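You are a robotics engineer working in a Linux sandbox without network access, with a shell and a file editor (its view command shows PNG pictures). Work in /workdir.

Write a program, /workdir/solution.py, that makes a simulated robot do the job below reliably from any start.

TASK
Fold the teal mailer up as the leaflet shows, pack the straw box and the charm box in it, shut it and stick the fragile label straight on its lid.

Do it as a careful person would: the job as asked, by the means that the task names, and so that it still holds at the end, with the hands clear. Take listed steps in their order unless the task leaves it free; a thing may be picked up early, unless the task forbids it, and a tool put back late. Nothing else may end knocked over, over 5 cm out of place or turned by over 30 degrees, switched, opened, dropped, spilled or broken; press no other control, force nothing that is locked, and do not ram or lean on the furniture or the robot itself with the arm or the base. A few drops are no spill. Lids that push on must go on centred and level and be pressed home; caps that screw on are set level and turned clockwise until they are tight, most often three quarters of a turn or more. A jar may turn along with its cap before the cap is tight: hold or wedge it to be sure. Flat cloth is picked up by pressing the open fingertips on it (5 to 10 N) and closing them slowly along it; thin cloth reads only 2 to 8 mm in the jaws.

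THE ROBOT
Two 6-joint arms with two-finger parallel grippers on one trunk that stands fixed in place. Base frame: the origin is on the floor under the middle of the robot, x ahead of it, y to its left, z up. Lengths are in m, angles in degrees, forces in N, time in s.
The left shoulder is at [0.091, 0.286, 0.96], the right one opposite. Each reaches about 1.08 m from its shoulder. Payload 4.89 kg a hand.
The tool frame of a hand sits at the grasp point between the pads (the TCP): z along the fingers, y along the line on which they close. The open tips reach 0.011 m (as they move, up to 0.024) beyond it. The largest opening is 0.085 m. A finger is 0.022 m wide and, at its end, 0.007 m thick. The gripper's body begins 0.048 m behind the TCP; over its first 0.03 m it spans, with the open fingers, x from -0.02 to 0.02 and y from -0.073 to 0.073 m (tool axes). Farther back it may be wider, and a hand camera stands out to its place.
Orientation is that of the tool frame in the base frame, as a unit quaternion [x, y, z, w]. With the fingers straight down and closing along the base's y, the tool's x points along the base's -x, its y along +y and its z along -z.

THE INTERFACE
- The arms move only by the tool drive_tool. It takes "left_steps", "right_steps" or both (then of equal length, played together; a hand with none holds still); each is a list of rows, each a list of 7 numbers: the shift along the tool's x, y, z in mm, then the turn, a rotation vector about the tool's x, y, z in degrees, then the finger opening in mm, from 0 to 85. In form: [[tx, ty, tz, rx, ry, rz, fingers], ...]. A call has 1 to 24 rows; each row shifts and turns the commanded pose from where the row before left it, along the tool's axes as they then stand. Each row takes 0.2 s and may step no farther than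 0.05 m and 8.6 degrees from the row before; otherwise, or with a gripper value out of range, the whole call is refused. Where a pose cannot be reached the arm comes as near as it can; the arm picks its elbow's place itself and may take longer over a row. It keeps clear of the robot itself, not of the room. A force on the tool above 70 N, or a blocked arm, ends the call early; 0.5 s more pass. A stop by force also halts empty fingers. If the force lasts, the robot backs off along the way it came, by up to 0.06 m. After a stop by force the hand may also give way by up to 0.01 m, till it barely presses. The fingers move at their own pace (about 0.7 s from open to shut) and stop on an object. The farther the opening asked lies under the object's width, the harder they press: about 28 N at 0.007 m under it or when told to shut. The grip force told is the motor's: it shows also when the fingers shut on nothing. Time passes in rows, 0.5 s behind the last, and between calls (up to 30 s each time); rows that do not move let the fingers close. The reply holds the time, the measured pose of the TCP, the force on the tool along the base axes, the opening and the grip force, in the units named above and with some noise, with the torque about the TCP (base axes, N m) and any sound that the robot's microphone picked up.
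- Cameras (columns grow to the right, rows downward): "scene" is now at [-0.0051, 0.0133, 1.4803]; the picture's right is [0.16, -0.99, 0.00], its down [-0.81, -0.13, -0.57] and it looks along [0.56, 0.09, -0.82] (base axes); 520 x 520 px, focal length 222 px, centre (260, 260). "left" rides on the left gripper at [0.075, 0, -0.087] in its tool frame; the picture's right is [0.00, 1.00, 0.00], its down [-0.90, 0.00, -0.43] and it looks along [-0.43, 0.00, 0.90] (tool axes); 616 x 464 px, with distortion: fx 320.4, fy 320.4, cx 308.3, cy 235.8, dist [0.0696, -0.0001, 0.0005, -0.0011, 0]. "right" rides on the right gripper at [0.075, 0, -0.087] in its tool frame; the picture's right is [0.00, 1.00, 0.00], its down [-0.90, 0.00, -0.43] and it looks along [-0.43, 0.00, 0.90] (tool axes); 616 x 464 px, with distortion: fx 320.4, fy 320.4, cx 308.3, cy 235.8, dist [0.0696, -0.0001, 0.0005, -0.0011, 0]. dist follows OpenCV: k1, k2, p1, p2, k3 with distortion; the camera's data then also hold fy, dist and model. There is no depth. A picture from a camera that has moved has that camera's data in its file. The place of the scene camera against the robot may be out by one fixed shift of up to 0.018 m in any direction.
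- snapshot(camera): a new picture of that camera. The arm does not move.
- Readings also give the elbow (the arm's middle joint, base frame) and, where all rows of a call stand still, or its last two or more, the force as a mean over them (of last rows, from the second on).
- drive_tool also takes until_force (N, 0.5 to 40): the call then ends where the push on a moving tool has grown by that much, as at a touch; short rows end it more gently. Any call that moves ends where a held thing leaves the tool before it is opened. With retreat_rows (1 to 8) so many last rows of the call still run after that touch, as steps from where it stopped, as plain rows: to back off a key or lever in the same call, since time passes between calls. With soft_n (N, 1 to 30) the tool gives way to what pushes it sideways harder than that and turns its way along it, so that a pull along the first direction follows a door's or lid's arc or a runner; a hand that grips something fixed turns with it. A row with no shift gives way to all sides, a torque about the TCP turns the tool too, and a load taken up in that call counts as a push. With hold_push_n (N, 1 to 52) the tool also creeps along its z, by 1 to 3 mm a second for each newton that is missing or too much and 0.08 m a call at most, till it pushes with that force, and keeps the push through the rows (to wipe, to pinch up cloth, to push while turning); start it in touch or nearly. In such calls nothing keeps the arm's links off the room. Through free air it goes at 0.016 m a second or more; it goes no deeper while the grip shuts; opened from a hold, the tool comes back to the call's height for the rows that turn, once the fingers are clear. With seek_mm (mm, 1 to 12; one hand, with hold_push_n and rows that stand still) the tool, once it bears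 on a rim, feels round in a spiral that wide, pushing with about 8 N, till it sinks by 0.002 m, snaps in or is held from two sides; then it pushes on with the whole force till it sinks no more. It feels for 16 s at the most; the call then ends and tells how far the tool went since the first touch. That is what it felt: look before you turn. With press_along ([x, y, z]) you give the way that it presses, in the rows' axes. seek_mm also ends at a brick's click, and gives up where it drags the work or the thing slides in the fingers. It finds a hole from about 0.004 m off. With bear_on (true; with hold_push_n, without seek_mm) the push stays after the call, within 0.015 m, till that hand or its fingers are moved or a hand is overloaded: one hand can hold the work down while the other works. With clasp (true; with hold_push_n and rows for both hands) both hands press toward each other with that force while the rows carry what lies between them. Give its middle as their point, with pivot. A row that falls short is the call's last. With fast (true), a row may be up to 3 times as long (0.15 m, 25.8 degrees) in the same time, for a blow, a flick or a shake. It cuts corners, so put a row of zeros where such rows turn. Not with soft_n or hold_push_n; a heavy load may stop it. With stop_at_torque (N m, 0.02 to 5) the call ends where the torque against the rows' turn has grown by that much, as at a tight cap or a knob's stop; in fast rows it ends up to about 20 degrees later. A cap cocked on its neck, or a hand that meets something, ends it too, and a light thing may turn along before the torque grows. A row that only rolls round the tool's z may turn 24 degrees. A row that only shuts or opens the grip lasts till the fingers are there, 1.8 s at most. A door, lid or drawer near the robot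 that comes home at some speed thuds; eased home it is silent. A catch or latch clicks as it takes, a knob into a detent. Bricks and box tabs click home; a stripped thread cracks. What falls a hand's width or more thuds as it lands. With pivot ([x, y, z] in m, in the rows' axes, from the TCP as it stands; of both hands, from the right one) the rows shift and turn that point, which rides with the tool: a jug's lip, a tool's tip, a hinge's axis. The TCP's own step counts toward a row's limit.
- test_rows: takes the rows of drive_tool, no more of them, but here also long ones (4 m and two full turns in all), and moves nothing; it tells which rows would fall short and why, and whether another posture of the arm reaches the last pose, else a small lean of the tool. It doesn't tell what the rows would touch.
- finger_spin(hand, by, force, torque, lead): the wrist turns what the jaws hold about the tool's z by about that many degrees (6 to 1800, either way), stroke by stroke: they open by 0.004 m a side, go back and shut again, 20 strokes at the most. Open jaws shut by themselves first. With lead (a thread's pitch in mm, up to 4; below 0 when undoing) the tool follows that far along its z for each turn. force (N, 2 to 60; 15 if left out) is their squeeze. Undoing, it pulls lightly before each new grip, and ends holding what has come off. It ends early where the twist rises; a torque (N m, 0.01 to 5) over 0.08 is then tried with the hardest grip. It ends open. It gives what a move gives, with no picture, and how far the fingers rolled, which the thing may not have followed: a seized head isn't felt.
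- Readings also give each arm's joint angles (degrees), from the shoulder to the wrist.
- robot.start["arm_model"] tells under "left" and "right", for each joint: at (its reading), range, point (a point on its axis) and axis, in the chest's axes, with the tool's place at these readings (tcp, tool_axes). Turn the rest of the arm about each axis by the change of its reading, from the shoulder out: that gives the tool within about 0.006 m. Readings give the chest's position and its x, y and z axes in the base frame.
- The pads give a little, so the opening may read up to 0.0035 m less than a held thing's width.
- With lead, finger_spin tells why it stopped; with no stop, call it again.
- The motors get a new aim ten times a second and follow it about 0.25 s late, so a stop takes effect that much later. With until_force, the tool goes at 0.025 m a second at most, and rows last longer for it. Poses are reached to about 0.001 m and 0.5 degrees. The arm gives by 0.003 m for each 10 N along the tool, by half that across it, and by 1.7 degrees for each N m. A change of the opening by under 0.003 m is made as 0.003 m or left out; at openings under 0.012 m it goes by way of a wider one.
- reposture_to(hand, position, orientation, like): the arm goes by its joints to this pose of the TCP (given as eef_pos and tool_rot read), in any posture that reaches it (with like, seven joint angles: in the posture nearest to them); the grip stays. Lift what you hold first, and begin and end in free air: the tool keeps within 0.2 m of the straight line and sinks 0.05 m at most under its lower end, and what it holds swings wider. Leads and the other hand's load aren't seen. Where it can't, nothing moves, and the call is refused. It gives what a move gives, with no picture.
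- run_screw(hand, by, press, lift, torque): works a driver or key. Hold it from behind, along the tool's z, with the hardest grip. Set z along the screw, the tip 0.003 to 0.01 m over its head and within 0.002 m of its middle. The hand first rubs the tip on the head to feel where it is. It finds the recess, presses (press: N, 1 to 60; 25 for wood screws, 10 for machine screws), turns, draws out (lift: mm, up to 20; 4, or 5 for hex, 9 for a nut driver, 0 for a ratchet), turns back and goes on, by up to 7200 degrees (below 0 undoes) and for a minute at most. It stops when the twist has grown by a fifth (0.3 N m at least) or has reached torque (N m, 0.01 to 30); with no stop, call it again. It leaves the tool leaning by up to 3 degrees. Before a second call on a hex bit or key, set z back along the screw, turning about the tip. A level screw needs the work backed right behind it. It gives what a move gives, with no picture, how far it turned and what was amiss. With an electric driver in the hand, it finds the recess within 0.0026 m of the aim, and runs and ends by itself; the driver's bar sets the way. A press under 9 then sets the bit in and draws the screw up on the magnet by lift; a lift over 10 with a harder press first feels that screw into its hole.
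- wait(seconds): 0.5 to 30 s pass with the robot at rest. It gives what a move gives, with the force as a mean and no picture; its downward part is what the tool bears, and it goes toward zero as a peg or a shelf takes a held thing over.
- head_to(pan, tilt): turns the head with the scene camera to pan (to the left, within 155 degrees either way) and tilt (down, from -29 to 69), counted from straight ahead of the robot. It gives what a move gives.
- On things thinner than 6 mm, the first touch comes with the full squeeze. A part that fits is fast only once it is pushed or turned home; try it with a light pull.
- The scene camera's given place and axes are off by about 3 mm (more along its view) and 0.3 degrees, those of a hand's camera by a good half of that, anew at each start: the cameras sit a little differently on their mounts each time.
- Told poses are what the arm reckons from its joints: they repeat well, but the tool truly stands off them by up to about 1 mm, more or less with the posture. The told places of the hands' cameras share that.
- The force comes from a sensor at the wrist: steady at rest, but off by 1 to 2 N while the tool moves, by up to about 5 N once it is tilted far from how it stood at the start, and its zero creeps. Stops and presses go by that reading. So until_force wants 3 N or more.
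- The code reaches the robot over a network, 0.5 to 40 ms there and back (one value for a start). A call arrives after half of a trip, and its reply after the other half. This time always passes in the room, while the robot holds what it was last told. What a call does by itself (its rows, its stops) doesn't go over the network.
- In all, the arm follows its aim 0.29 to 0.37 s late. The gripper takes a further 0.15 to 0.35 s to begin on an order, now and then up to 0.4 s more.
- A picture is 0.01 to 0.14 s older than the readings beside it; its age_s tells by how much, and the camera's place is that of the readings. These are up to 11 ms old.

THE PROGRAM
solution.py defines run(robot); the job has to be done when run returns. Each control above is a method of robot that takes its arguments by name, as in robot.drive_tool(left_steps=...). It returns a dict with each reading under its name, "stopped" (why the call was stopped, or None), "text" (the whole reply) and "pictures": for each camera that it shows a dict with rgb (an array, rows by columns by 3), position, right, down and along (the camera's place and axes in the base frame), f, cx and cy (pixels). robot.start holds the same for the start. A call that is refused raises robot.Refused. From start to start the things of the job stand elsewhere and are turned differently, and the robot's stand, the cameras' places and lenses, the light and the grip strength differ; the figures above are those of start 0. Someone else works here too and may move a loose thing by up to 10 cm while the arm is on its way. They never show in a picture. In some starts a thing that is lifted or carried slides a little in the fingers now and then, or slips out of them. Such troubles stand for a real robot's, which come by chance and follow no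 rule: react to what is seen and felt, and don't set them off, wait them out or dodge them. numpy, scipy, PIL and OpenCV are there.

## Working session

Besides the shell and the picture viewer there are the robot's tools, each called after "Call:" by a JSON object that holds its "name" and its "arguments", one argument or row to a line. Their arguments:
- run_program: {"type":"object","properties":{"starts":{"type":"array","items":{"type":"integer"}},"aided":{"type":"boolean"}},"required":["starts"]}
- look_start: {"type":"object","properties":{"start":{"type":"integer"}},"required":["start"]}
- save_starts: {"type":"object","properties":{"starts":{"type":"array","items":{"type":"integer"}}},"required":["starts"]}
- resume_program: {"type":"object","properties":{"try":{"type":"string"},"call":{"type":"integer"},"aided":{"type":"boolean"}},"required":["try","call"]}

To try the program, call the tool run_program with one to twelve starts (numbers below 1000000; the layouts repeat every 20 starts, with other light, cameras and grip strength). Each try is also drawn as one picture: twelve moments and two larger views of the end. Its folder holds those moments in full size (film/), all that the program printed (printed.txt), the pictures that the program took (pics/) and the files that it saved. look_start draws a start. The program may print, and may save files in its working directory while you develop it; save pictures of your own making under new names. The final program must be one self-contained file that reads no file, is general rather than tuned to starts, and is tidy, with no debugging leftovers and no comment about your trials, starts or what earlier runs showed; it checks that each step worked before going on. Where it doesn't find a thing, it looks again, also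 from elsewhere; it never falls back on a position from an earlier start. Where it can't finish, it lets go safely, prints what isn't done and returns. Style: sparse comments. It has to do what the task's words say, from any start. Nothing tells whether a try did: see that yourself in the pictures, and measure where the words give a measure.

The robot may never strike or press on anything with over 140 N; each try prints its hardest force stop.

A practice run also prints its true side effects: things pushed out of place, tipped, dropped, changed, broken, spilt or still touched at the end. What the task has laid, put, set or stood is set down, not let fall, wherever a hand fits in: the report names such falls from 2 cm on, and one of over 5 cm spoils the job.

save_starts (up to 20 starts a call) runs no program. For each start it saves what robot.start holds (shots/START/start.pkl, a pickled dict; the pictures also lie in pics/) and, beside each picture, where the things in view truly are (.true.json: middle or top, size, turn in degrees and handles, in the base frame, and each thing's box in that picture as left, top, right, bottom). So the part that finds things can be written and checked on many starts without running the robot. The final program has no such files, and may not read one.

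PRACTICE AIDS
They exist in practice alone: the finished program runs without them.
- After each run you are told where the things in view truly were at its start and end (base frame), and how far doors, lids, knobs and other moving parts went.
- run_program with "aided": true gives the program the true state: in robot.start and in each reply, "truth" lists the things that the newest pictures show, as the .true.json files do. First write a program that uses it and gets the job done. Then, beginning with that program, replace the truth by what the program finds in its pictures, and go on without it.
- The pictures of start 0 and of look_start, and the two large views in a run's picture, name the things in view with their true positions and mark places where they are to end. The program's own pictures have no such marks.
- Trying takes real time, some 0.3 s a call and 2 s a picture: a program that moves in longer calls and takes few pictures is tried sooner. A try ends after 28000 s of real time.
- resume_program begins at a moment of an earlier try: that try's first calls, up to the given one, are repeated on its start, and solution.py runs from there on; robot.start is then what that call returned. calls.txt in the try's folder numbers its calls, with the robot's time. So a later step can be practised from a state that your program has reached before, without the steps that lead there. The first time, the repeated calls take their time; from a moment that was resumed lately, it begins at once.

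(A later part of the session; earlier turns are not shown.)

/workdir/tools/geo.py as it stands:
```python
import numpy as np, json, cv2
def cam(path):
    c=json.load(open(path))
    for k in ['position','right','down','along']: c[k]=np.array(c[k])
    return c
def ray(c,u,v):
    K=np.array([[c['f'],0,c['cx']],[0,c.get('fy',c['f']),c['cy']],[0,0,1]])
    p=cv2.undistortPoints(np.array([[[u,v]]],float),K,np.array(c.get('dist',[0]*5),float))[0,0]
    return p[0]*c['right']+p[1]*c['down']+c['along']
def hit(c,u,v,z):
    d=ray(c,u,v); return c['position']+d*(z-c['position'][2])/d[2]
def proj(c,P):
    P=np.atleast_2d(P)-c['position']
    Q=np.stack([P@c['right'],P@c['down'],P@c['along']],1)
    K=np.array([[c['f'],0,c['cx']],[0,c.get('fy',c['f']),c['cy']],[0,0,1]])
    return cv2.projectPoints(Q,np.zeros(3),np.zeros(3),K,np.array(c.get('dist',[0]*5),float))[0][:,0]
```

View /workdir/view/a.png

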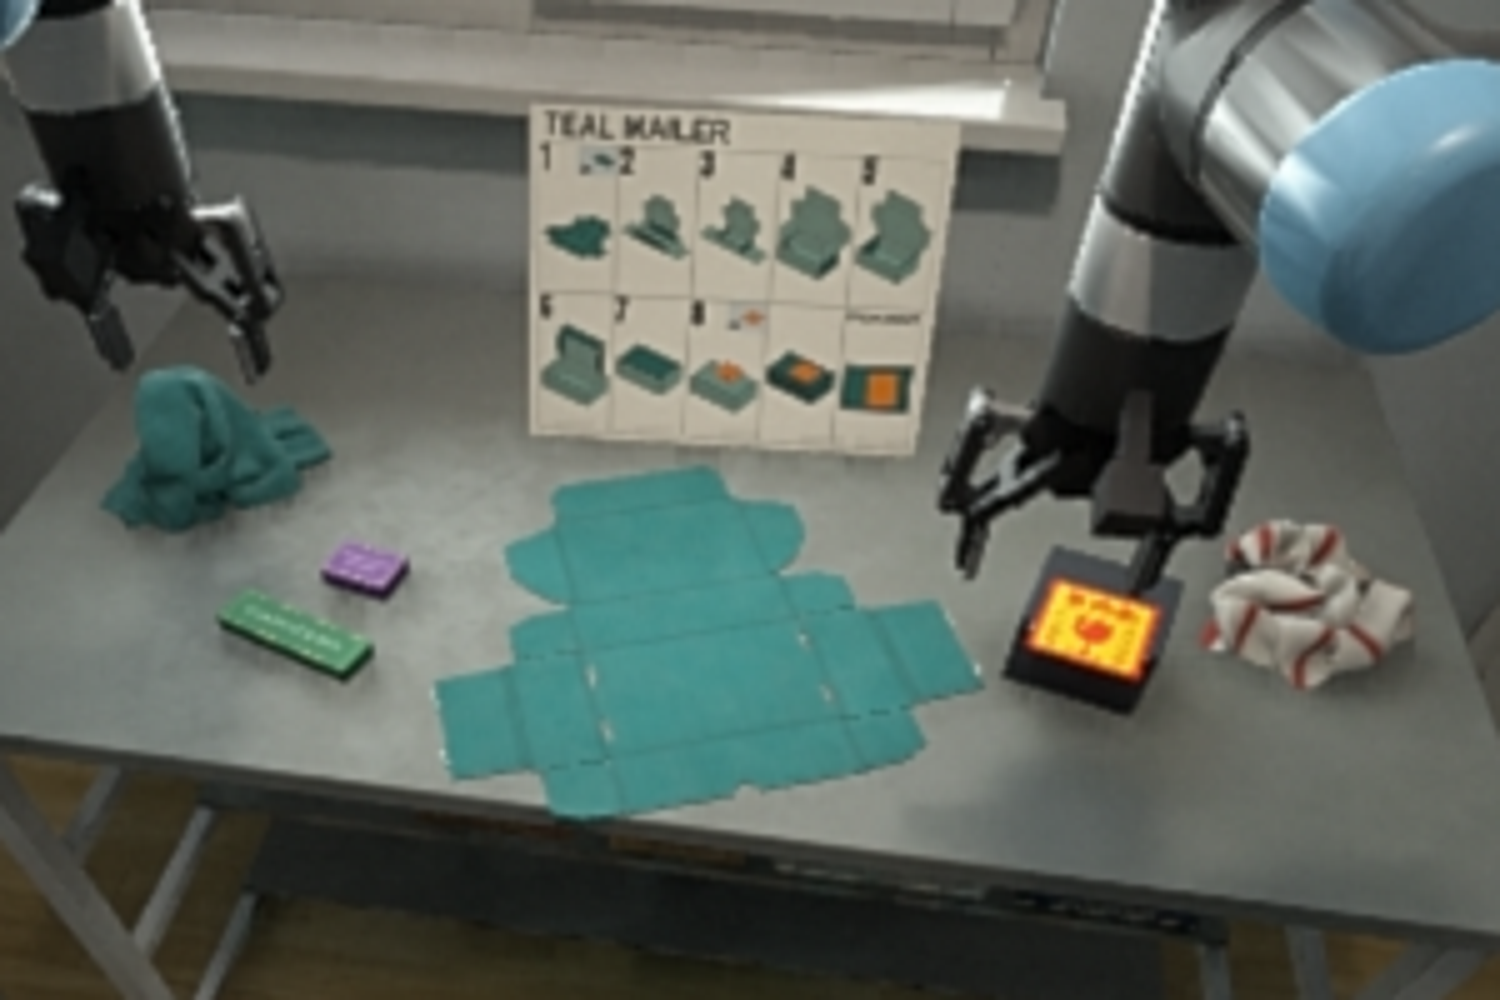

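```bash
cd /workdir; mkdir -p dev; cat > dev/lib0.py <<'E'
import numpy as np, json, cv2
from scipy.spatial.transform import Rotation as Rot

def unit(v):
    v=np.asarray(v,float); return v/np.linalg.norm(v)
def frame(z,x=None,y=None):
    z=unit(z)
    if x is not None:
        x=unit(np.asarray(x,float)-np.dot(x,z)*z); y=np.cross(z,x)
    else:
        y=unit(np.asarray(y,float)-np.dot(y,z)*z); x=np.cross(y,z)
    return np.stack([x,y,z],1)
def rot(axis,deg): return Rot.from_rotvec(unit(axis)*np.radians(deg)).as_matrix()
DOWN=np.diag([-1.,1,-1])

class Bot:
    def __init__(s,robot):
        s.r=robot; s.last=robot.start; s.truth={}
        s.grip={h:robot.start[h+'_gripper_width']*1000 for h in('left','right')}
        for h in s.grip: s.grip[h]=min(85,s.grip[h])
        s.note(robot.start)
    def note(s,rep):
        if 'left_eef_pos' in rep: s.last=rep
        tr=rep.get('truth')
        if tr:
            if isinstance(tr,dict): tr=tr.get('things',[])
            for t in tr: s.truth[t['name']]=t
        return rep
    def pose(s,h): return np.array(s.last[h+'_eef_pos'],float),Rot.from_quat(s.last[h+'_tool_rot']).as_matrix()
    def force(s,h): return np.array(s.last[h+'_ft_force'],float)
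    def rows(s,h,poses,start=None):
        p,R=start or s.pose(h); out=[]
        for q,Q,g in poses:
            out.append([*(R.T@(q-p)*1000),*np.degrees(Rot.from_matrix(R.T@Q).as_rotvec()),g]); p,R=q,Q
        return [[float(v) for v in r] for r in out]
    def go(s,step=0.04,ang=8.0,n=None,**kw):
        tg={h:kw.pop(h) for h in('left','right') if h in kw}
        N=1; T={}
        for h,t in tg.items():
            p,R=s.pose(h); q=p if t[0] is None else np.asarray(t[0],float); Q=R if t[1] is None else t[1]
            if len(t)>2 and t[2] is not None: s.grip[h]=t[2]
            rv=Rot.from_matrix(R.T@Q).as_rotvec(); T[h]=(p,R,q,rv)
            N=max(N,int(np.ceil(np.linalg.norm(q-p)/step)),int(np.ceil(np.degrees(np.linalg.norm(rv))/ang)))
        N=max(N,n or 1)
        P={h:[(p+(q-p)*k/N,R@Rot.from_rotvec(rv*k/N).as_matrix(),s.grip[h]) for k in range(1,N+1)] for h,(p,R,q,rv) in T.items()}
        return s.play(P,**kw)
    def play(s,P,**kw):
        rows={h:s.rows(h,P[h]) for h in P}; N=len(next(iter(rows.values())))
        for h in P: s.grip[h]=P[h][-1][2]
        for i in range(0,N,24):
            rep=s.note(s.r.drive_tool(**{h+'_steps':r[i:i+24] for h,r in rows.items()},**kw))
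            if rep['stopped']: print('STOP',rep['stopped']); break
        return rep
    def snap(s,c): return s.note(s.r.snapshot(camera=c))['pictures'][c]
E
cat > dev/e1.py <<'E'
def run(robot):
    b=Bot(robot)
    print(robot.start.get('truth'))
    # camera upright, looking at the leaflet
    R=frame([1,0,-0.15],x=[0,0,1])
    print(robot.test_rows(right_steps=b.rows('right',[(np.array([0.85,0.0,0.95]),R,85)]))['text'])
    rep=b.go(right=([0.7,-0.05,1.0],DOWN@rot([0,1,0],0)))
    print(rep['text'], rep.keys(), rep['pictures'].keys())
    R=rot([0,1,0],-50)@DOWN
    print(R)
    rep=b.go(right=([0.88,0.1,0.93],R)); print(rep['text'])
    b.snap('right')
    for y in (0.22,0.1,-0.02):
        for z in (0.93,0.83):
            rep=b.go(right=([1.0,y,z],R)); print(b.pose('right')[0]); b.snap('right')
    rep=b.go(right=([0.75,-0.05,1.0],DOWN))
E
cat dev/lib0.py dev/e1.py > solution.py
```

```text
(no output)
```

Call:
{"name": "run_program", "arguments": {
  "starts": [0],
  "aided": true
}}

```text
start 0: the program ran to its end; ended at 15 s after 17 calls; force stops 0; side effects: none; picture: runs/002_start0/film.png
truly, at the start (base frame, m): teal mailer middle [0.733, 0.076, 0.741], turned -67.0 degrees; straw box middle [0.725, 0.464, 0.749], turned -110.0 degrees; teal mailer inside top [0.737, 0.077, 0.743], turned -67.0 degrees; charm box middle [0.823, 0.427, 0.75], turned -103.0 degrees; fragile label middle [0.782, -0.246, 0.815], turned -106.0 degrees; teal mailer right front ear middle [0.695, -0.087, 0.741], turned to -0.0 degrees (shut 90.0, open 0.0); teal mailer left inner wall middle [0.651, 0.271, 0.741], turned to 0.0 degrees (shut 90.0, open 0.0); teal mailer front wall middle [0.642, 0.037, 0.741], turned to 0.0 degrees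 (shut 90.0, open 0.0); teal mailer left wall top middle [0.665, 0.239, 0.741], turned to 0.0 degrees (shut 90.0, open 0.0); teal mailer left outer wall middle [0.679, 0.206, 0.741], turned to 0.0 degrees (shut 90.0, open 0.0); teal mailer left back ear middle [0.771, 0.238, 0.741], turned to 0.0 degrees (shut 90.0, open 0.0); teal mailer right outer wall middle [0.787, -0.055, 0.741], turned to 0.0 degrees (shut 90.0, open 0.0); teal mailer right wall top middle [0.801, -0.088, 0.741], turned to 0.0 degrees (shut 90.0, open 0.0); label feeder middle [0.819, -0.257, 0.777], turned -106.0 degrees; teal mailer right inner wall middle [0.815, -0.12, 0.741], turned to 0.0 degrees (shut 90.0, open 0.0); teal mailer left front ear middle [0.591, 0.162, 0.741], turned to -0.0 degrees (shut 90.0, open 0.0)
truly, at the end (base frame, m): teal mailer middle [0.733, 0.076, 0.741], turned -67.0 degrees; straw box middle [0.725, 0.464, 0.749], turned -110.0 degrees; teal mailer inside top [0.737, 0.077, 0.743], turned -67.0 degrees; charm box middle [0.823, 0.427, 0.75], turned -103.0 degrees; fragile label middle [0.782, -0.246, 0.815], turned -106.0 degrees; teal mailer right outer wall middle [0.787, -0.055, 0.741], turned to 0.0 degrees (shut 90.0, open 0.0); teal mailer right wall top middle [0.801, -0.088, 0.741], turned to 0.0 degrees (shut 90.0, open 0.0); teal mailer right front ear middle [0.695, -0.087, 0.741], turned to -0.0 degrees (shut 90.0, open 0.0); teal mailer right inner wall middle [0.815, -0.12, 0.741], turned to 0.0 degrees (shut 90.0, open 0.0); teal mailer right back ear middle [0.875, -0.011, 0.741], turned to 0.0 degrees (shut 90.0, open 0.0); teal mailer front wall middle [0.642, 0.037, 0.741], turned to 0.0 degrees (shut 90.0, open 0.0); label feeder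 middle [0.819, -0.257, 0.777], turned -106.0 degrees; teal mailer back wall middle [0.825, 0.114, 0.741], turned to -0.0 degrees (shut 90.0, open 0.0); teal mailer right lid wing middle [0.962, 0.04, 0.741], turned to 0.0 degrees (shut 90.0, open 0.0); teal mailer left inner wall middle [0.651, 0.271, 0.741], turned to 0.0 degrees (shut 90.0, open 0.0); teal mailer lid middle [0.914, 0.151, 0.741], turned to 0.0 degrees (shut 90.0, open 0.0)
truly, parts that move: teal mailer right front ear turns from 90 (shut) to 0 (open) degrees: -0 at the start, -0 to -0 on the way, -0 at the end; teal mailer left inner wall turns from 90 (shut) to 0 (open) degrees: 0 at the start, 0 to 0 on the way, 0 at the end; teal mailer front wall turns from 90 (shut) to 0 (open) degrees: 0 at the start, 0 to 0 on the way, 0 at the end; teal mailer left wall top turns from 90 (shut) to 0 (open) degrees: 0 at the start, 0 to 0 on the way, 0 at the end; teal mailer left outer wall turns from 90 (shut) to 0 (open) degrees: 0 at the start, 0 to 0 on the way, 0 at the end; teal mailer left back ear turns from 90 (shut) to 0 (open) degrees: 0 at the start, 0 to 0 on the way, 0 at the end; teal mailer right outer wall turns from 90 (shut) to 0 (open) degrees: 0 at the start, 0 to 0 on the way, 0 at the end; teal mailer right wall top turns from 90 (shut) to 0 (open) degrees: 0 at the start, 0 to 0 on the way, 0 at the end
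d fall short: row 1 (row 1: the arm would meet the robot's body; short by 0.126 m and 65.0 degrees; another posture of the arm reaches the last pose)
clock: 2.6
left_eef_pos: [0.6354, 0.4164, 1.0722]
left_tool_rot: [0.0, 1.0, 0.0, 0.0]
left_ft_force: [-0.1, 0.0, -0.1]
left_moment: [-0.01, -0.02, -0.01]
left_gripper_width: 0.0851
left_gripper_force: 0.1
left_joint angles: [-13.1, 9.9, 0.0, 89.6, 99.5, 90.0, -13.2]
left_elbow: [0.1319, 0.4301, 1.379]
right_eef_pos: [0.6994, -0.0507, 1.0002]
right_tool_rot: [0.0, 1.0, 0.0, 0.001]
right_ft_force: [0.3, 0.4, 0.1]
right_moment: [-0.03, 0.07, -0.01]
right_gripper_width: 0.0851
right_gripper_force: 0.0
right_joint angles: [19.6, 34.4, 0.0, 65.7, 100.1, 90.0, 19.6]
right_elbow: [0.2841, -0.333, 1.3111]
right joints allow a turn about the tool's z of: [150.0, -190.0]
chest position: [-0.0002, 0.0, 0.9601]
chest axes: [[1.0, 0.0, 0.0], [0.0, 1.0, 0.0], [0.0, 0.0, 1.0]]
head pan, tilt: [9.4, 55.3] dict_keys(['stopped', 'text', 'clock', 'left_eef_pos', 'left_tool_rot', 'left_ft_force', 'left_moment', 'left_gripper_width', 'left_gripper_force', 'left_joint angles', 'left_elbow', 'right_eef_pos', 'right_tool_rot', 'right_ft_force', 'right_moment', 'right_gripper_width', 'right_gripper_force', 'right_joint angles', 'right_elbow', "right joints allow a turn about the tool's z of", 'chest position', 'chest axes', 'head pan, tilt', 'truth', 'pictures']) dict_keys([])
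[[-0.64278761  0.          0.76604444]
 [ 0.          1.          0.        ]
 [-0.76604444  0.         -0.64278761]]
clock: 4.8
left_eef_pos: [0.6354, 0.4166, 1.0722]
left_tool_rot: [0.0, 1.0, 0.0, 0.0]
left_ft_force: [-0.2, -0.2, 0.2]
left_moment: [0.02, -0.02, 0.0]
left_gripper_width: 0.0851
left_gripper_force: 0.0
left_joint angles: [-13.1, 9.8, 0.0, 89.6, 99.5, 90.0, -13.2]
left_elbow: [0.1319, 0.4301, 1.379]
right_eef_pos: [0.8804, 0.0999, 0.9297]
right_tool_rot: [0.002, 0.908, -0.002, 0.42]
right_ft_force: [1.3, -1.2, 0.6]
right_moment: [0.14, 0.19, 0.08]
right_gripper_width: 0.0851
right_gripper_force: 0.0
right_joint angles: [29.9, 62.2, 0.0, 49.2, 156.9, 112.5, 20.6]
right_elbow: [0.382, -0.2261, 1.1582]
right joints allow a turn about the tool's z of: [150.0, -190.0]
chest position: [-0.0001, 0.0, 0.9601]
chest axes: [[1.0, 0.0001, -0.0001], [-0.0001, 1.0, 0.0], [0.0001, 0.0, 1.0]]
head pan, tilt: [9.4, 55.3]
[0.9327 0.1539 0.9296]
[0.9329 0.1541 0.9288]
[0.9391 0.1467 0.9284]
[0.9439 0.1426 0.9201]
[ 0.9999 -0.0205  0.9301]
[ 0.9999 -0.0199  0.8302]
```

```bash
cd /workdir; ls runs/002_start0 runs/002_start0/pics; cat runs/002_start0/calls.txt; head -c 1500 runs/002_start0/printed.txt; python3 - <<'E'
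from PIL import Image
import glob
fs=sorted(glob.glob('runs/002_start0/pics/*right.png'))
print(fs)
ims=[Image.open(f) for f in fs[-6:]]
W=Image.new('RGB',(616*3,464*2))
for i,m in enumerate(ims): W.paste(m.rotate(180),((i%3)*616,(i//3)*464))
W.save('view/a.png')
E
```

```text
runs/002_start0:
calls.txt
film
film.png
pics
printed.txt
solution.py

runs/002_start0/pics:
000_left.json
000_left.png
000_right.json
000_right.png
000_scene.json
000_scene.png
004_right.json
004_right.png
007_right.json
007_right.png
009_right.json
009_right.png
011_right.json
011_right.png
013_right.json
013_right.png
016_right.json
016_right.png
018_right.json
018_right.png
1 0.1 s test_rows
2 2.6 s drive_tool
3 4.8 s drive_tool
4 4.8 s snapshot
5 6.3 s drive_tool
6 6.3 s snapshot
7 7.2 s drive_tool
8 7.2 s snapshot
9 9.0 s drive_tool
10 9.0 s snapshot
11 9.8 s drive_tool
12 9.9 s snapshot
13 11.5 s drive_tool
14 11.6 s snapshot
15 12.8 s drive_tool
16 12.8 s snapshot
17 15.1 s drive_tool
[{'name': 'teal mailer', 'centre': [0.733, 0.076, 0.741], 'size': [0.216, 0.133, 0.003], 'yaw': -67.0, 'tilt': 0, 'foot_top_z': [0.74, 0.743]}, {'name': 'straw box', 'centre': [0.725, 0.464, 0.749], 'size': [0.15, 0.045, 0.018], 'yaw': -110.0, 'tilt': 0, 'foot_top_z': [0.74, 0.758]}, {'name': 'teal mailer inside', 'top': [0.737, 0.077, 0.743], 'size': [0.172, 0.106], 'yaw': -67.0}, {'name': 'charm box', 'centre': [0.823, 0.427, 0.75], 'size': [0.07, 0.05, 0.02], 'yaw': -103.0, 'tilt': 0, 'foot_top_z': [0.74, 0.76]}, {'name': 'fragile label', 'centre': [0.782, -0.246, 0.815], 'size': [0.09, 0.09, 0.0], 'yaw': -106.0, 'tilt': 0, 'foot_top_z': [0.814, 0.816]}, {'name': 'teal mailer right front ear', 'centre': [0.695, -0.087, 0.741], 'handles': [[0.708, -0.108, 0.741]], 'moves': 'turns', 'axis': [-0.92, -0.39, 0.0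], 'pivot': [0.681, -0.06, 0.741], 'now': -0.0, 'shut_open': [90.0, 0.0]}, {'name': 'teal mailer left inner wall', 'centre': [0.651, 0.271, 0.741], 'handles': [[0.642, 0.294, 0.741]], 'moves': 'turns', 'axis': [0.92, 0.39, 0.0], 'pivot': [0.664, 0.242, 0.741], 'now': 0.0, 'shut_open': [90.0, 0.0]}, {'name': 'teal mailer front wall', 'centre': [0.642, 0.037, 0.741], 'moves': 'turns', 'axis': [-0.39, 0.92, 0.0], 'pivot': [0.672, 0.05, 0.741], 'now': 0.0, 'shut_open': [90.0, 0.0]}, {'name': 'teal mailer left wall top', 'centre': [0.665, 0.239, 0.741], 'moves': 'turns', 'axis': [0.92, 0.39, 0.0], 'pivot': [0.666, 0.235, 0.741], 'now': 0.0, 'shut_open': [90.0, 0.0]}, {'name':['runs/002_start0/pics/000_right.png', 'runs/002_start0/pics/004_right.png', 'runs/002_start0/pics/007_right.png', 'runs/002_start0/pics/009_right.png', 'runs/002_start0/pics/011_right.png', 'runs/002_start0/pics/013_right.png', 'runs/002_start0/pics/016_right.png', 'runs/002_start0/pics/018_right.png']
```

View /workdir/view/a.png

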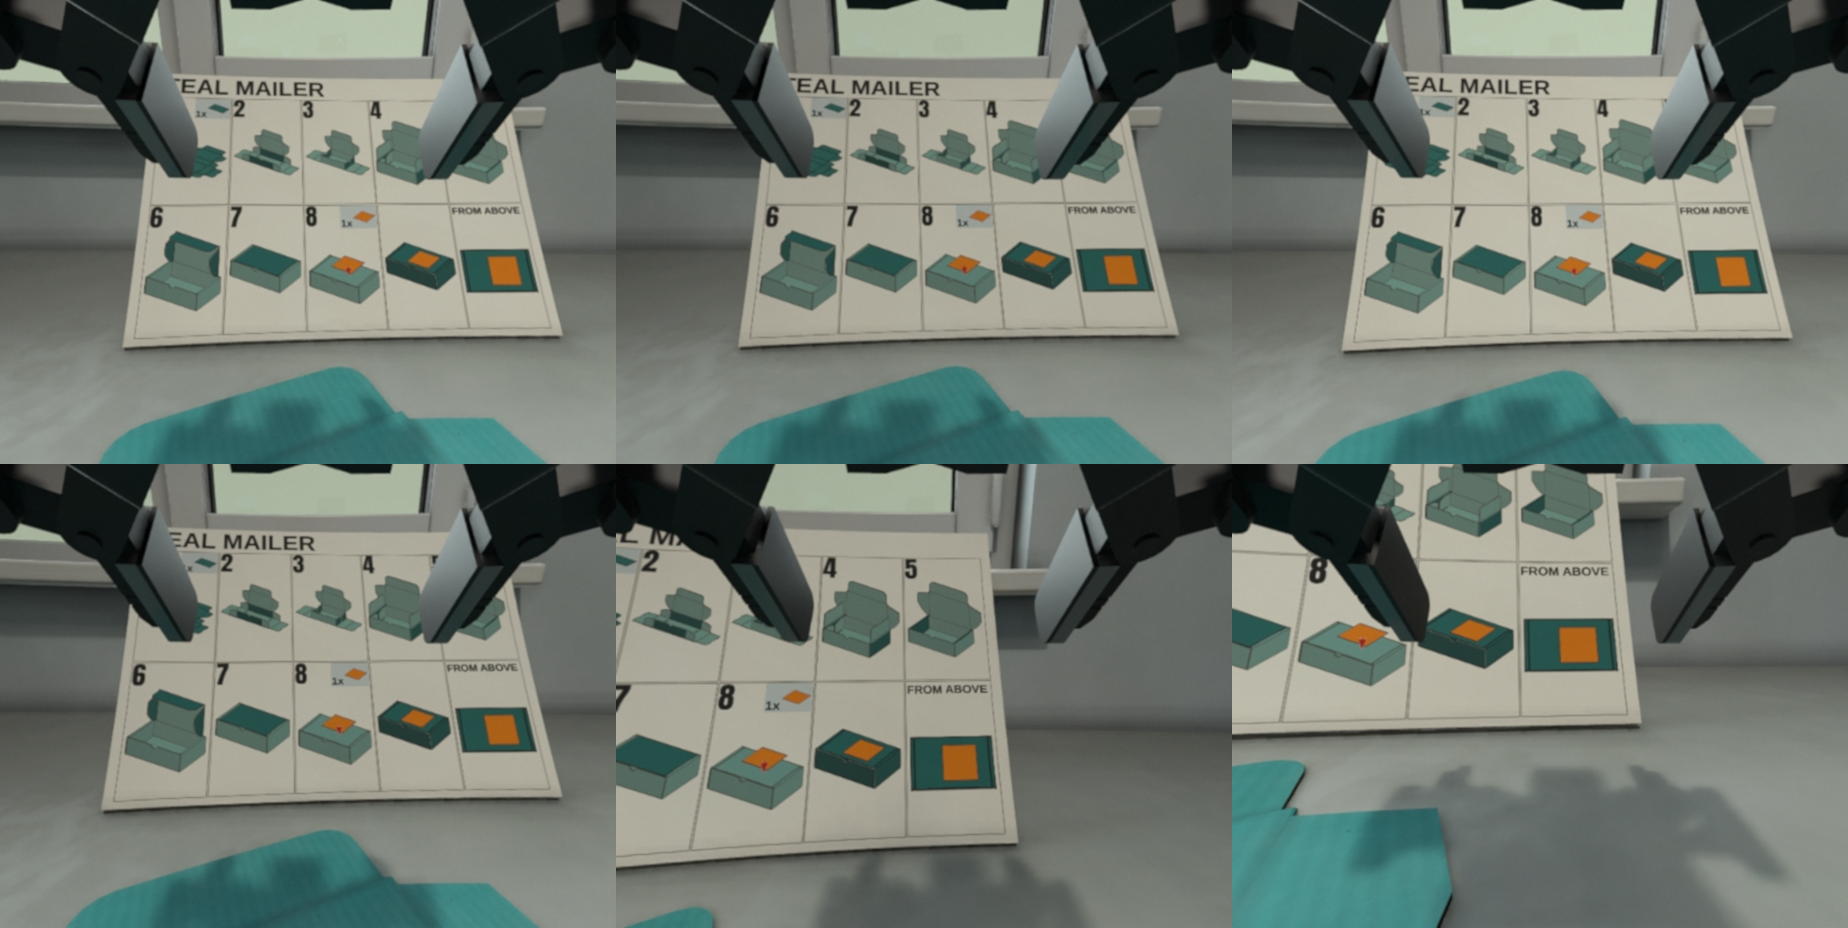

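View /workdir/runs/002_start0/film.png

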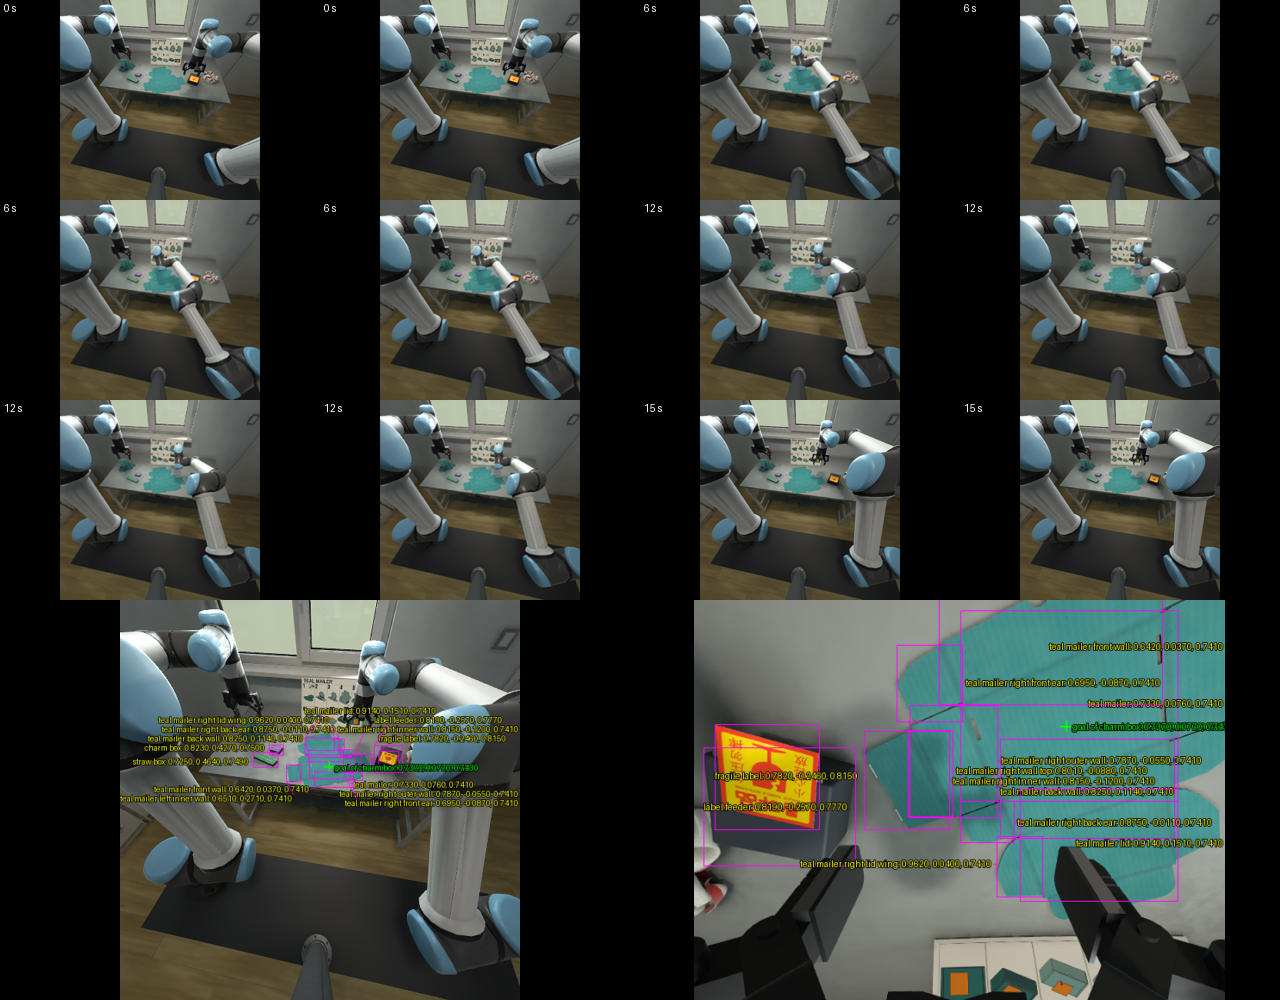

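```bash
cd /workdir; python3 - <<'E'
import sys; sys.path.insert(0,'tools')
from geo import *
from PIL import Image
Image.open('shots/11/pics/000_scene.png').resize((1040,1040),Image.BICUBIC).save('view/a.png')
E
cat > dev/e1.py <<'E'
def run(robot):
    b=Bot(robot)
    m=b.truth['teal mailer']; c=np.array(m['centre'])
    print(c)
    R=rot([0,1,0],25.5)@DOWN
    def look(h,pt,d,R):
        al=R@np.array([-0.43,0,0.9]); cam=np.array(pt)-al*d
        p=cam-R@np.array([0.075,0,-0.087])
        b.go(**{h:(p,R,85)}); b.snap(h)
    for pt,d in [((0.05,0,0),0.42),((0,0,0),0.22),((0,-0.19,0),0.19),((-0.08,-0.1,0),0.19),((0.1,-0.1,0),0.19),((0.2,-0.08,0),0.22),((0.25,0,0),0.22),((-0.1,0,0),0.19)]:
        look('right',c+pt,d,R)
    f=np.array(b.truth['fragile label']['centre'])
    b.go(right=([0.6,-0.3,1.0],R))
    look('right',f,0.2,R)
    look('right',f,0.2,rot([0,1,0],-25)@DOWN)
    look('right',f,0.22,rot([0,1,0],-50)@DOWN)
    b.go(right=([0.6,-0.3,1.0],DOWN))
    R=rot([0,1,0],-60)@DOWN
    for y in (-0.2,-0.06,0.07):
        for z in (1.02,0.92):
            rep=b.go(right=([0.94,y,z],R)); print(b.pose('right')[0]); b.snap('right')
    rep=b.go(right=([0.65,-0.15,1.0],DOWN))
    print(json.dumps(b.truth))
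E
cat dev/lib0.py dev/e1.py > solution.py
```

```text
(no output)
```

Call:
{"name": "run_program", "arguments": {
  "starts": [11],
  "aided": true
}}

```text
start 11: the program ran to its end; ended at 38 s after 37 calls; force stops 0; side effects: none; picture: runs/003_start11/film.png
truly, at the start (base frame, m): teal mailer middle [0.559, -0.088, 0.741], turned -92.0 degrees; straw box middle [0.583, 0.241, 0.749], turned -104.0 degrees; teal mailer inside top [0.563, -0.089, 0.743], turned -92.0 degrees; charm box middle [0.674, 0.22, 0.75], turned -96.0 degrees; fragile label middle [0.596, -0.451, 0.815], turned -75.0 degrees; label feeder middle [0.632, -0.441, 0.777], turned -75.0 degrees; teal mailer right inner wall middle [0.55, -0.3, 0.741], turned to 0.0 degrees (shut 90.0, open 0.0); teal mailer right wall top middle [0.551, -0.265, 0.741], turned to 0.0 degrees (shut 90.0, open 0.0); teal mailer right back ear middle [0.651, -0.227, 0.741], turned to 0.0 degrees (shut 90.0, open 0.0); teal mailer right outer wall middle [0.553, -0.229, 0.741], turned to 0.0 degrees (shut 90.0, open 0.0); teal mailer left inner wall middle [0.567, 0.124, 0.741], turned to 0.0 degrees (shut 90.0, open 0.0); teal mailer left wall top middle [0.566, 0.088, 0.741], turned to 0.0 degrees (shut 90.0, open 0.0); teal mailer left outer wall middle [0.564, 0.052, 0.741], turned to 0.0 degrees (shut 90.0, open 0.0); teal mailer right lid wing middle [0.751, -0.218, 0.741], turned to 0.0 degrees (shut 90.0, open 0.0); teal mailer left front ear middle [0.466, 0.05, 0.741], turned to -0.0 degrees (shut 90.0, open 0.0); teal mailer right front ear middle [0.455, -0.219, 0.741], turned to -0.0 degrees (shut 90.0, open 0.0)
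truly, at the end (base frame, m): teal mailer middle [0.559, -0.088, 0.741], turned -92.0 degrees; straw box middle [0.583, 0.241, 0.749], turned -104.0 degrees; teal mailer inside top [0.563, -0.089, 0.743], turned -92.0 degrees; charm box middle [0.674, 0.22, 0.75], turned -96.0 degrees; fragile label middle [0.596, -0.451, 0.815], turned -75.0 degrees; teal mailer back wall middle [0.658, -0.092, 0.741], turned to -0.0 degrees (shut 90.0, open 0.0); teal mailer right back ear middle [0.651, -0.227, 0.741], turned to 0.0 degrees (shut 90.0, open 0.0); teal mailer lid middle [0.755, -0.096, 0.741], turned to 0.0 degrees (shut 90.0, open 0.0); teal mailer right lid wing middle [0.751, -0.218, 0.741], turned to 0.0 degrees (shut 90.0, open 0.0); teal mailer right outer wall middle [0.553, -0.229, 0.741], turned to 0.0 degrees (shut 90.0, open 0.0); teal mailer right wall top middle [0.551, -0.265, 0.741], turned to 0.0 degrees (shut 90.0, open 0.0); teal mailer right inner wall middle [0.55, -0.3, 0.741], turned to 0.0 degrees (shut 90.0, open 0.0); teal mailer left back ear middle [0.662, 0.042, 0.741], turned to 0.0 degrees (shut 90.0, open 0.0); teal mailer front wall middle [0.46, -0.084, 0.741], turned to 0.0 degrees (shut 90.0, open 0.0); teal mailer tuck flap middle [0.849, -0.1, 0.741], turned to -0.0 degrees (shut 90.0, open 0.0); teal mailer right front ear middle [0.455, -0.219, 0.741], turned to -0.0 degrees (shut 90.0, open 0.0)
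truly, parts that move: teal mailer right inner wall turns from 90 (shut) to 0 (open) degrees: 0 at the start, 0 to 0 on the way, 0 at the end; teal mailer right wall top turns from 90 (shut) to 0 (open) degrees: 0 at the start, 0 to 0 on the way, 0 at the end; teal mailer right back ear turns from 90 (shut) to 0 (open) degrees: 0 at the start, 0 to 0 on the way, 0 at the end; teal mailer right outer wall turns from 90 (shut) to 0 (open) degrees: 0 at the start, 0 to 0 on the way, 0 at the end; teal mailer left inner wall turns from 90 (shut) to 0 (open) degrees: 0 at the start, 0 to 0 on the way, 0 at the end; teal mailer left wall top turns from 90 (shut) to 0 (open) degrees: 0 at the start, 0 to 0 on the way, 0 at the end; teal mailer left outer wall turns from 90 (shut) to 0 (open) degrees: 0 at the start, 0 to 0 on the way, 0 at the end; teal mailer right lid wing turns from 90 (shut) to 0 (open) degrees: 0 at the start, 0 to 0 on the way, 0 at the end
41]], "moves": "turns", "axis": [-1.0, 0.04, 0.0], "pivot": [0.749, -0.193, 0.741], "now": 0.0, "shut_open": [90.0, 0.0]}, "teal mailer left front ear": {"name": "teal mailer left front ear", "centre": [0.466, 0.05, 0.741], "handles": [[0.471, 0.075, 0.741]], "moves": "turns", "axis": [1.0, -0.04, 0.0], "pivot": [0.463, 0.02, 0.741], "now": -0.0, "shut_open": [90.0, 0.0]}, "teal mailer right front ear": {"name": "teal mailer right front ear", "centre": [0.455, -0.219, 0.741], "handles": [[0.458, -0.244, 0.741]], "moves": "turns", "axis": [-1.0, 0.04, 0.0], "pivot": [0.455, -0.189, 0.741], "now": -0.0, "shut_open": [90.0, 0.0]}, "teal mailer back wall": {"name": "teal mailer back wall", "centre": [0.658, -0.092, 0.741], "moves": "turns", "axis": [-0.04, -1.0, 0.0], "pivot": [0.625, -0.091, 0.741], "now": -0.0, "shut_open":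 [90.0, 0.0]}, "teal mailer lid": {"name": "teal mailer lid", "centre": [0.755, -0.096, 0.741], "moves": "turns", "axis": [-0.04, -1.0, 0.0], "pivot": [0.69, -0.094, 0.741], "now": 0.0, "shut_open": [90.0, 0.0]}, "teal mailer left back ear": {"name": "teal mailer left back ear", "centre": [0.662, 0.042, 0.741], "handles": [[0.659, 0.067, 0.741]], "moves": "turns", "axis": [1.0, -0.04, 0.0], "pivot": [0.663, 0.012, 0.741], "now": 0.0, "shut_open": [90.0, 0.0]}, "teal mailer left lid wing": {"name": "teal mailer left lid wing", "centre": [0.761, 0.025, 0.741], "handles": [[0.776, 0.048, 0.741]], "moves": "turns", "axis": [1.0, -0.04, 0.0], "pivot": [0.757, 0.001, 0.741], "now": 0.0, "shut_open": [90.0, 0.0]}, "teal mailer front wall": {"name": "teal mailer front wall", "centre": [0.46, -0.084, 0.741], "moves": "turns", "axis": [0.04, 1.0, 0.0], "pivot": [0.492, -0.086, 0.741], "now": 0.0, "shut_open": [90.0, 0.0]}, "teal mailer tuck flap": {"name": "teal mailer tuck flap", "centre": [0.849, -0.1, 0.741], "handles": [[0.87, -0.101, 0.741]], "moves": "turns", "axis": [-0.04, -1.0, 0.0], "pivot": [0.82, -0.099, 0.741], "now": -0.0, "shut_open": [90.0, 0.0]}, "mailer leaflet": {"name": "mailer leaflet", "centre": [1.042, -0.092, 0.873], "size": [0.42, 0.193, 0.265], "yaw": -84.0, "tilt": 0, "foot_top_z": [0.74, 1.005]}, "striped cloth": {"name": "striped cloth", "centre": [0.777, -0.665, 0.761], "corners": [[0.668, -0.665, 0.748], [0.85, -0.743, 0.741], [0.883, -0.651, 0.753], [0.714, -0.569, 0.741]], "top_z": 0.8, "own_corners": [[0.883, -0.651, 0.753], [0.85, -0.743, 0.741], [0.772, -0.716, 0.788], [0.714, -0.569, 0.741]], "lies_open": 0.25}}
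```

```bash
cd /workdir; cat > tools/mont.py <<'E'
import sys,glob
from PIL import Image, ImageDraw
# usage: mont.py out cols scale files...   (hand pictures are turned upright when ROT=1)
import os
out,cols,sc=sys.argv[1],int(sys.argv[2]),float(sys.argv[3]); fs=sys.argv[4:]
ims=[]
for f in fs:
    m=Image.open(f).convert('RGB')
    if os.environ.get('ROT') and 'scene' not in f: m=m.rotate(180)
    if 'scene' in f and os.environ.get('CROP'): m=m.crop(tuple(map(int,os.environ['CROP'].split(',')))).resize((616,464),Image.BICUBIC)
    m=m.resize((int(m.width*sc),int(m.height*sc)),Image.BICUBIC)
    ImageDraw.Draw(m).text((3,3),os.path.basename(f),fill=(255,255,0)); ims.append(m)
w=max(m.width for m in ims); h=max(m.height for m in ims)
W=Image.new('RGB',(w*cols,h*((len(ims)+cols-1)//cols)))
for i,m in enumerate(ims): W.paste(m,((i%cols)*w,(i//cols)*h))
W.save(out)
E
fs=($(ls runs/003_start11/pics/*right.png)); echo ${#fs[@]}; ROT=1 python3 tools/mont.py view/a.png 3 1 ${fs[@]:1:6};  ROT=1 python3 tools/mont.py view/b.png 3 1 ${fs[@]:7:5};  ROT=1 python3 tools/mont.py view/c.png 3 1 ${fs[@]:12:6}
```

```text
18
```

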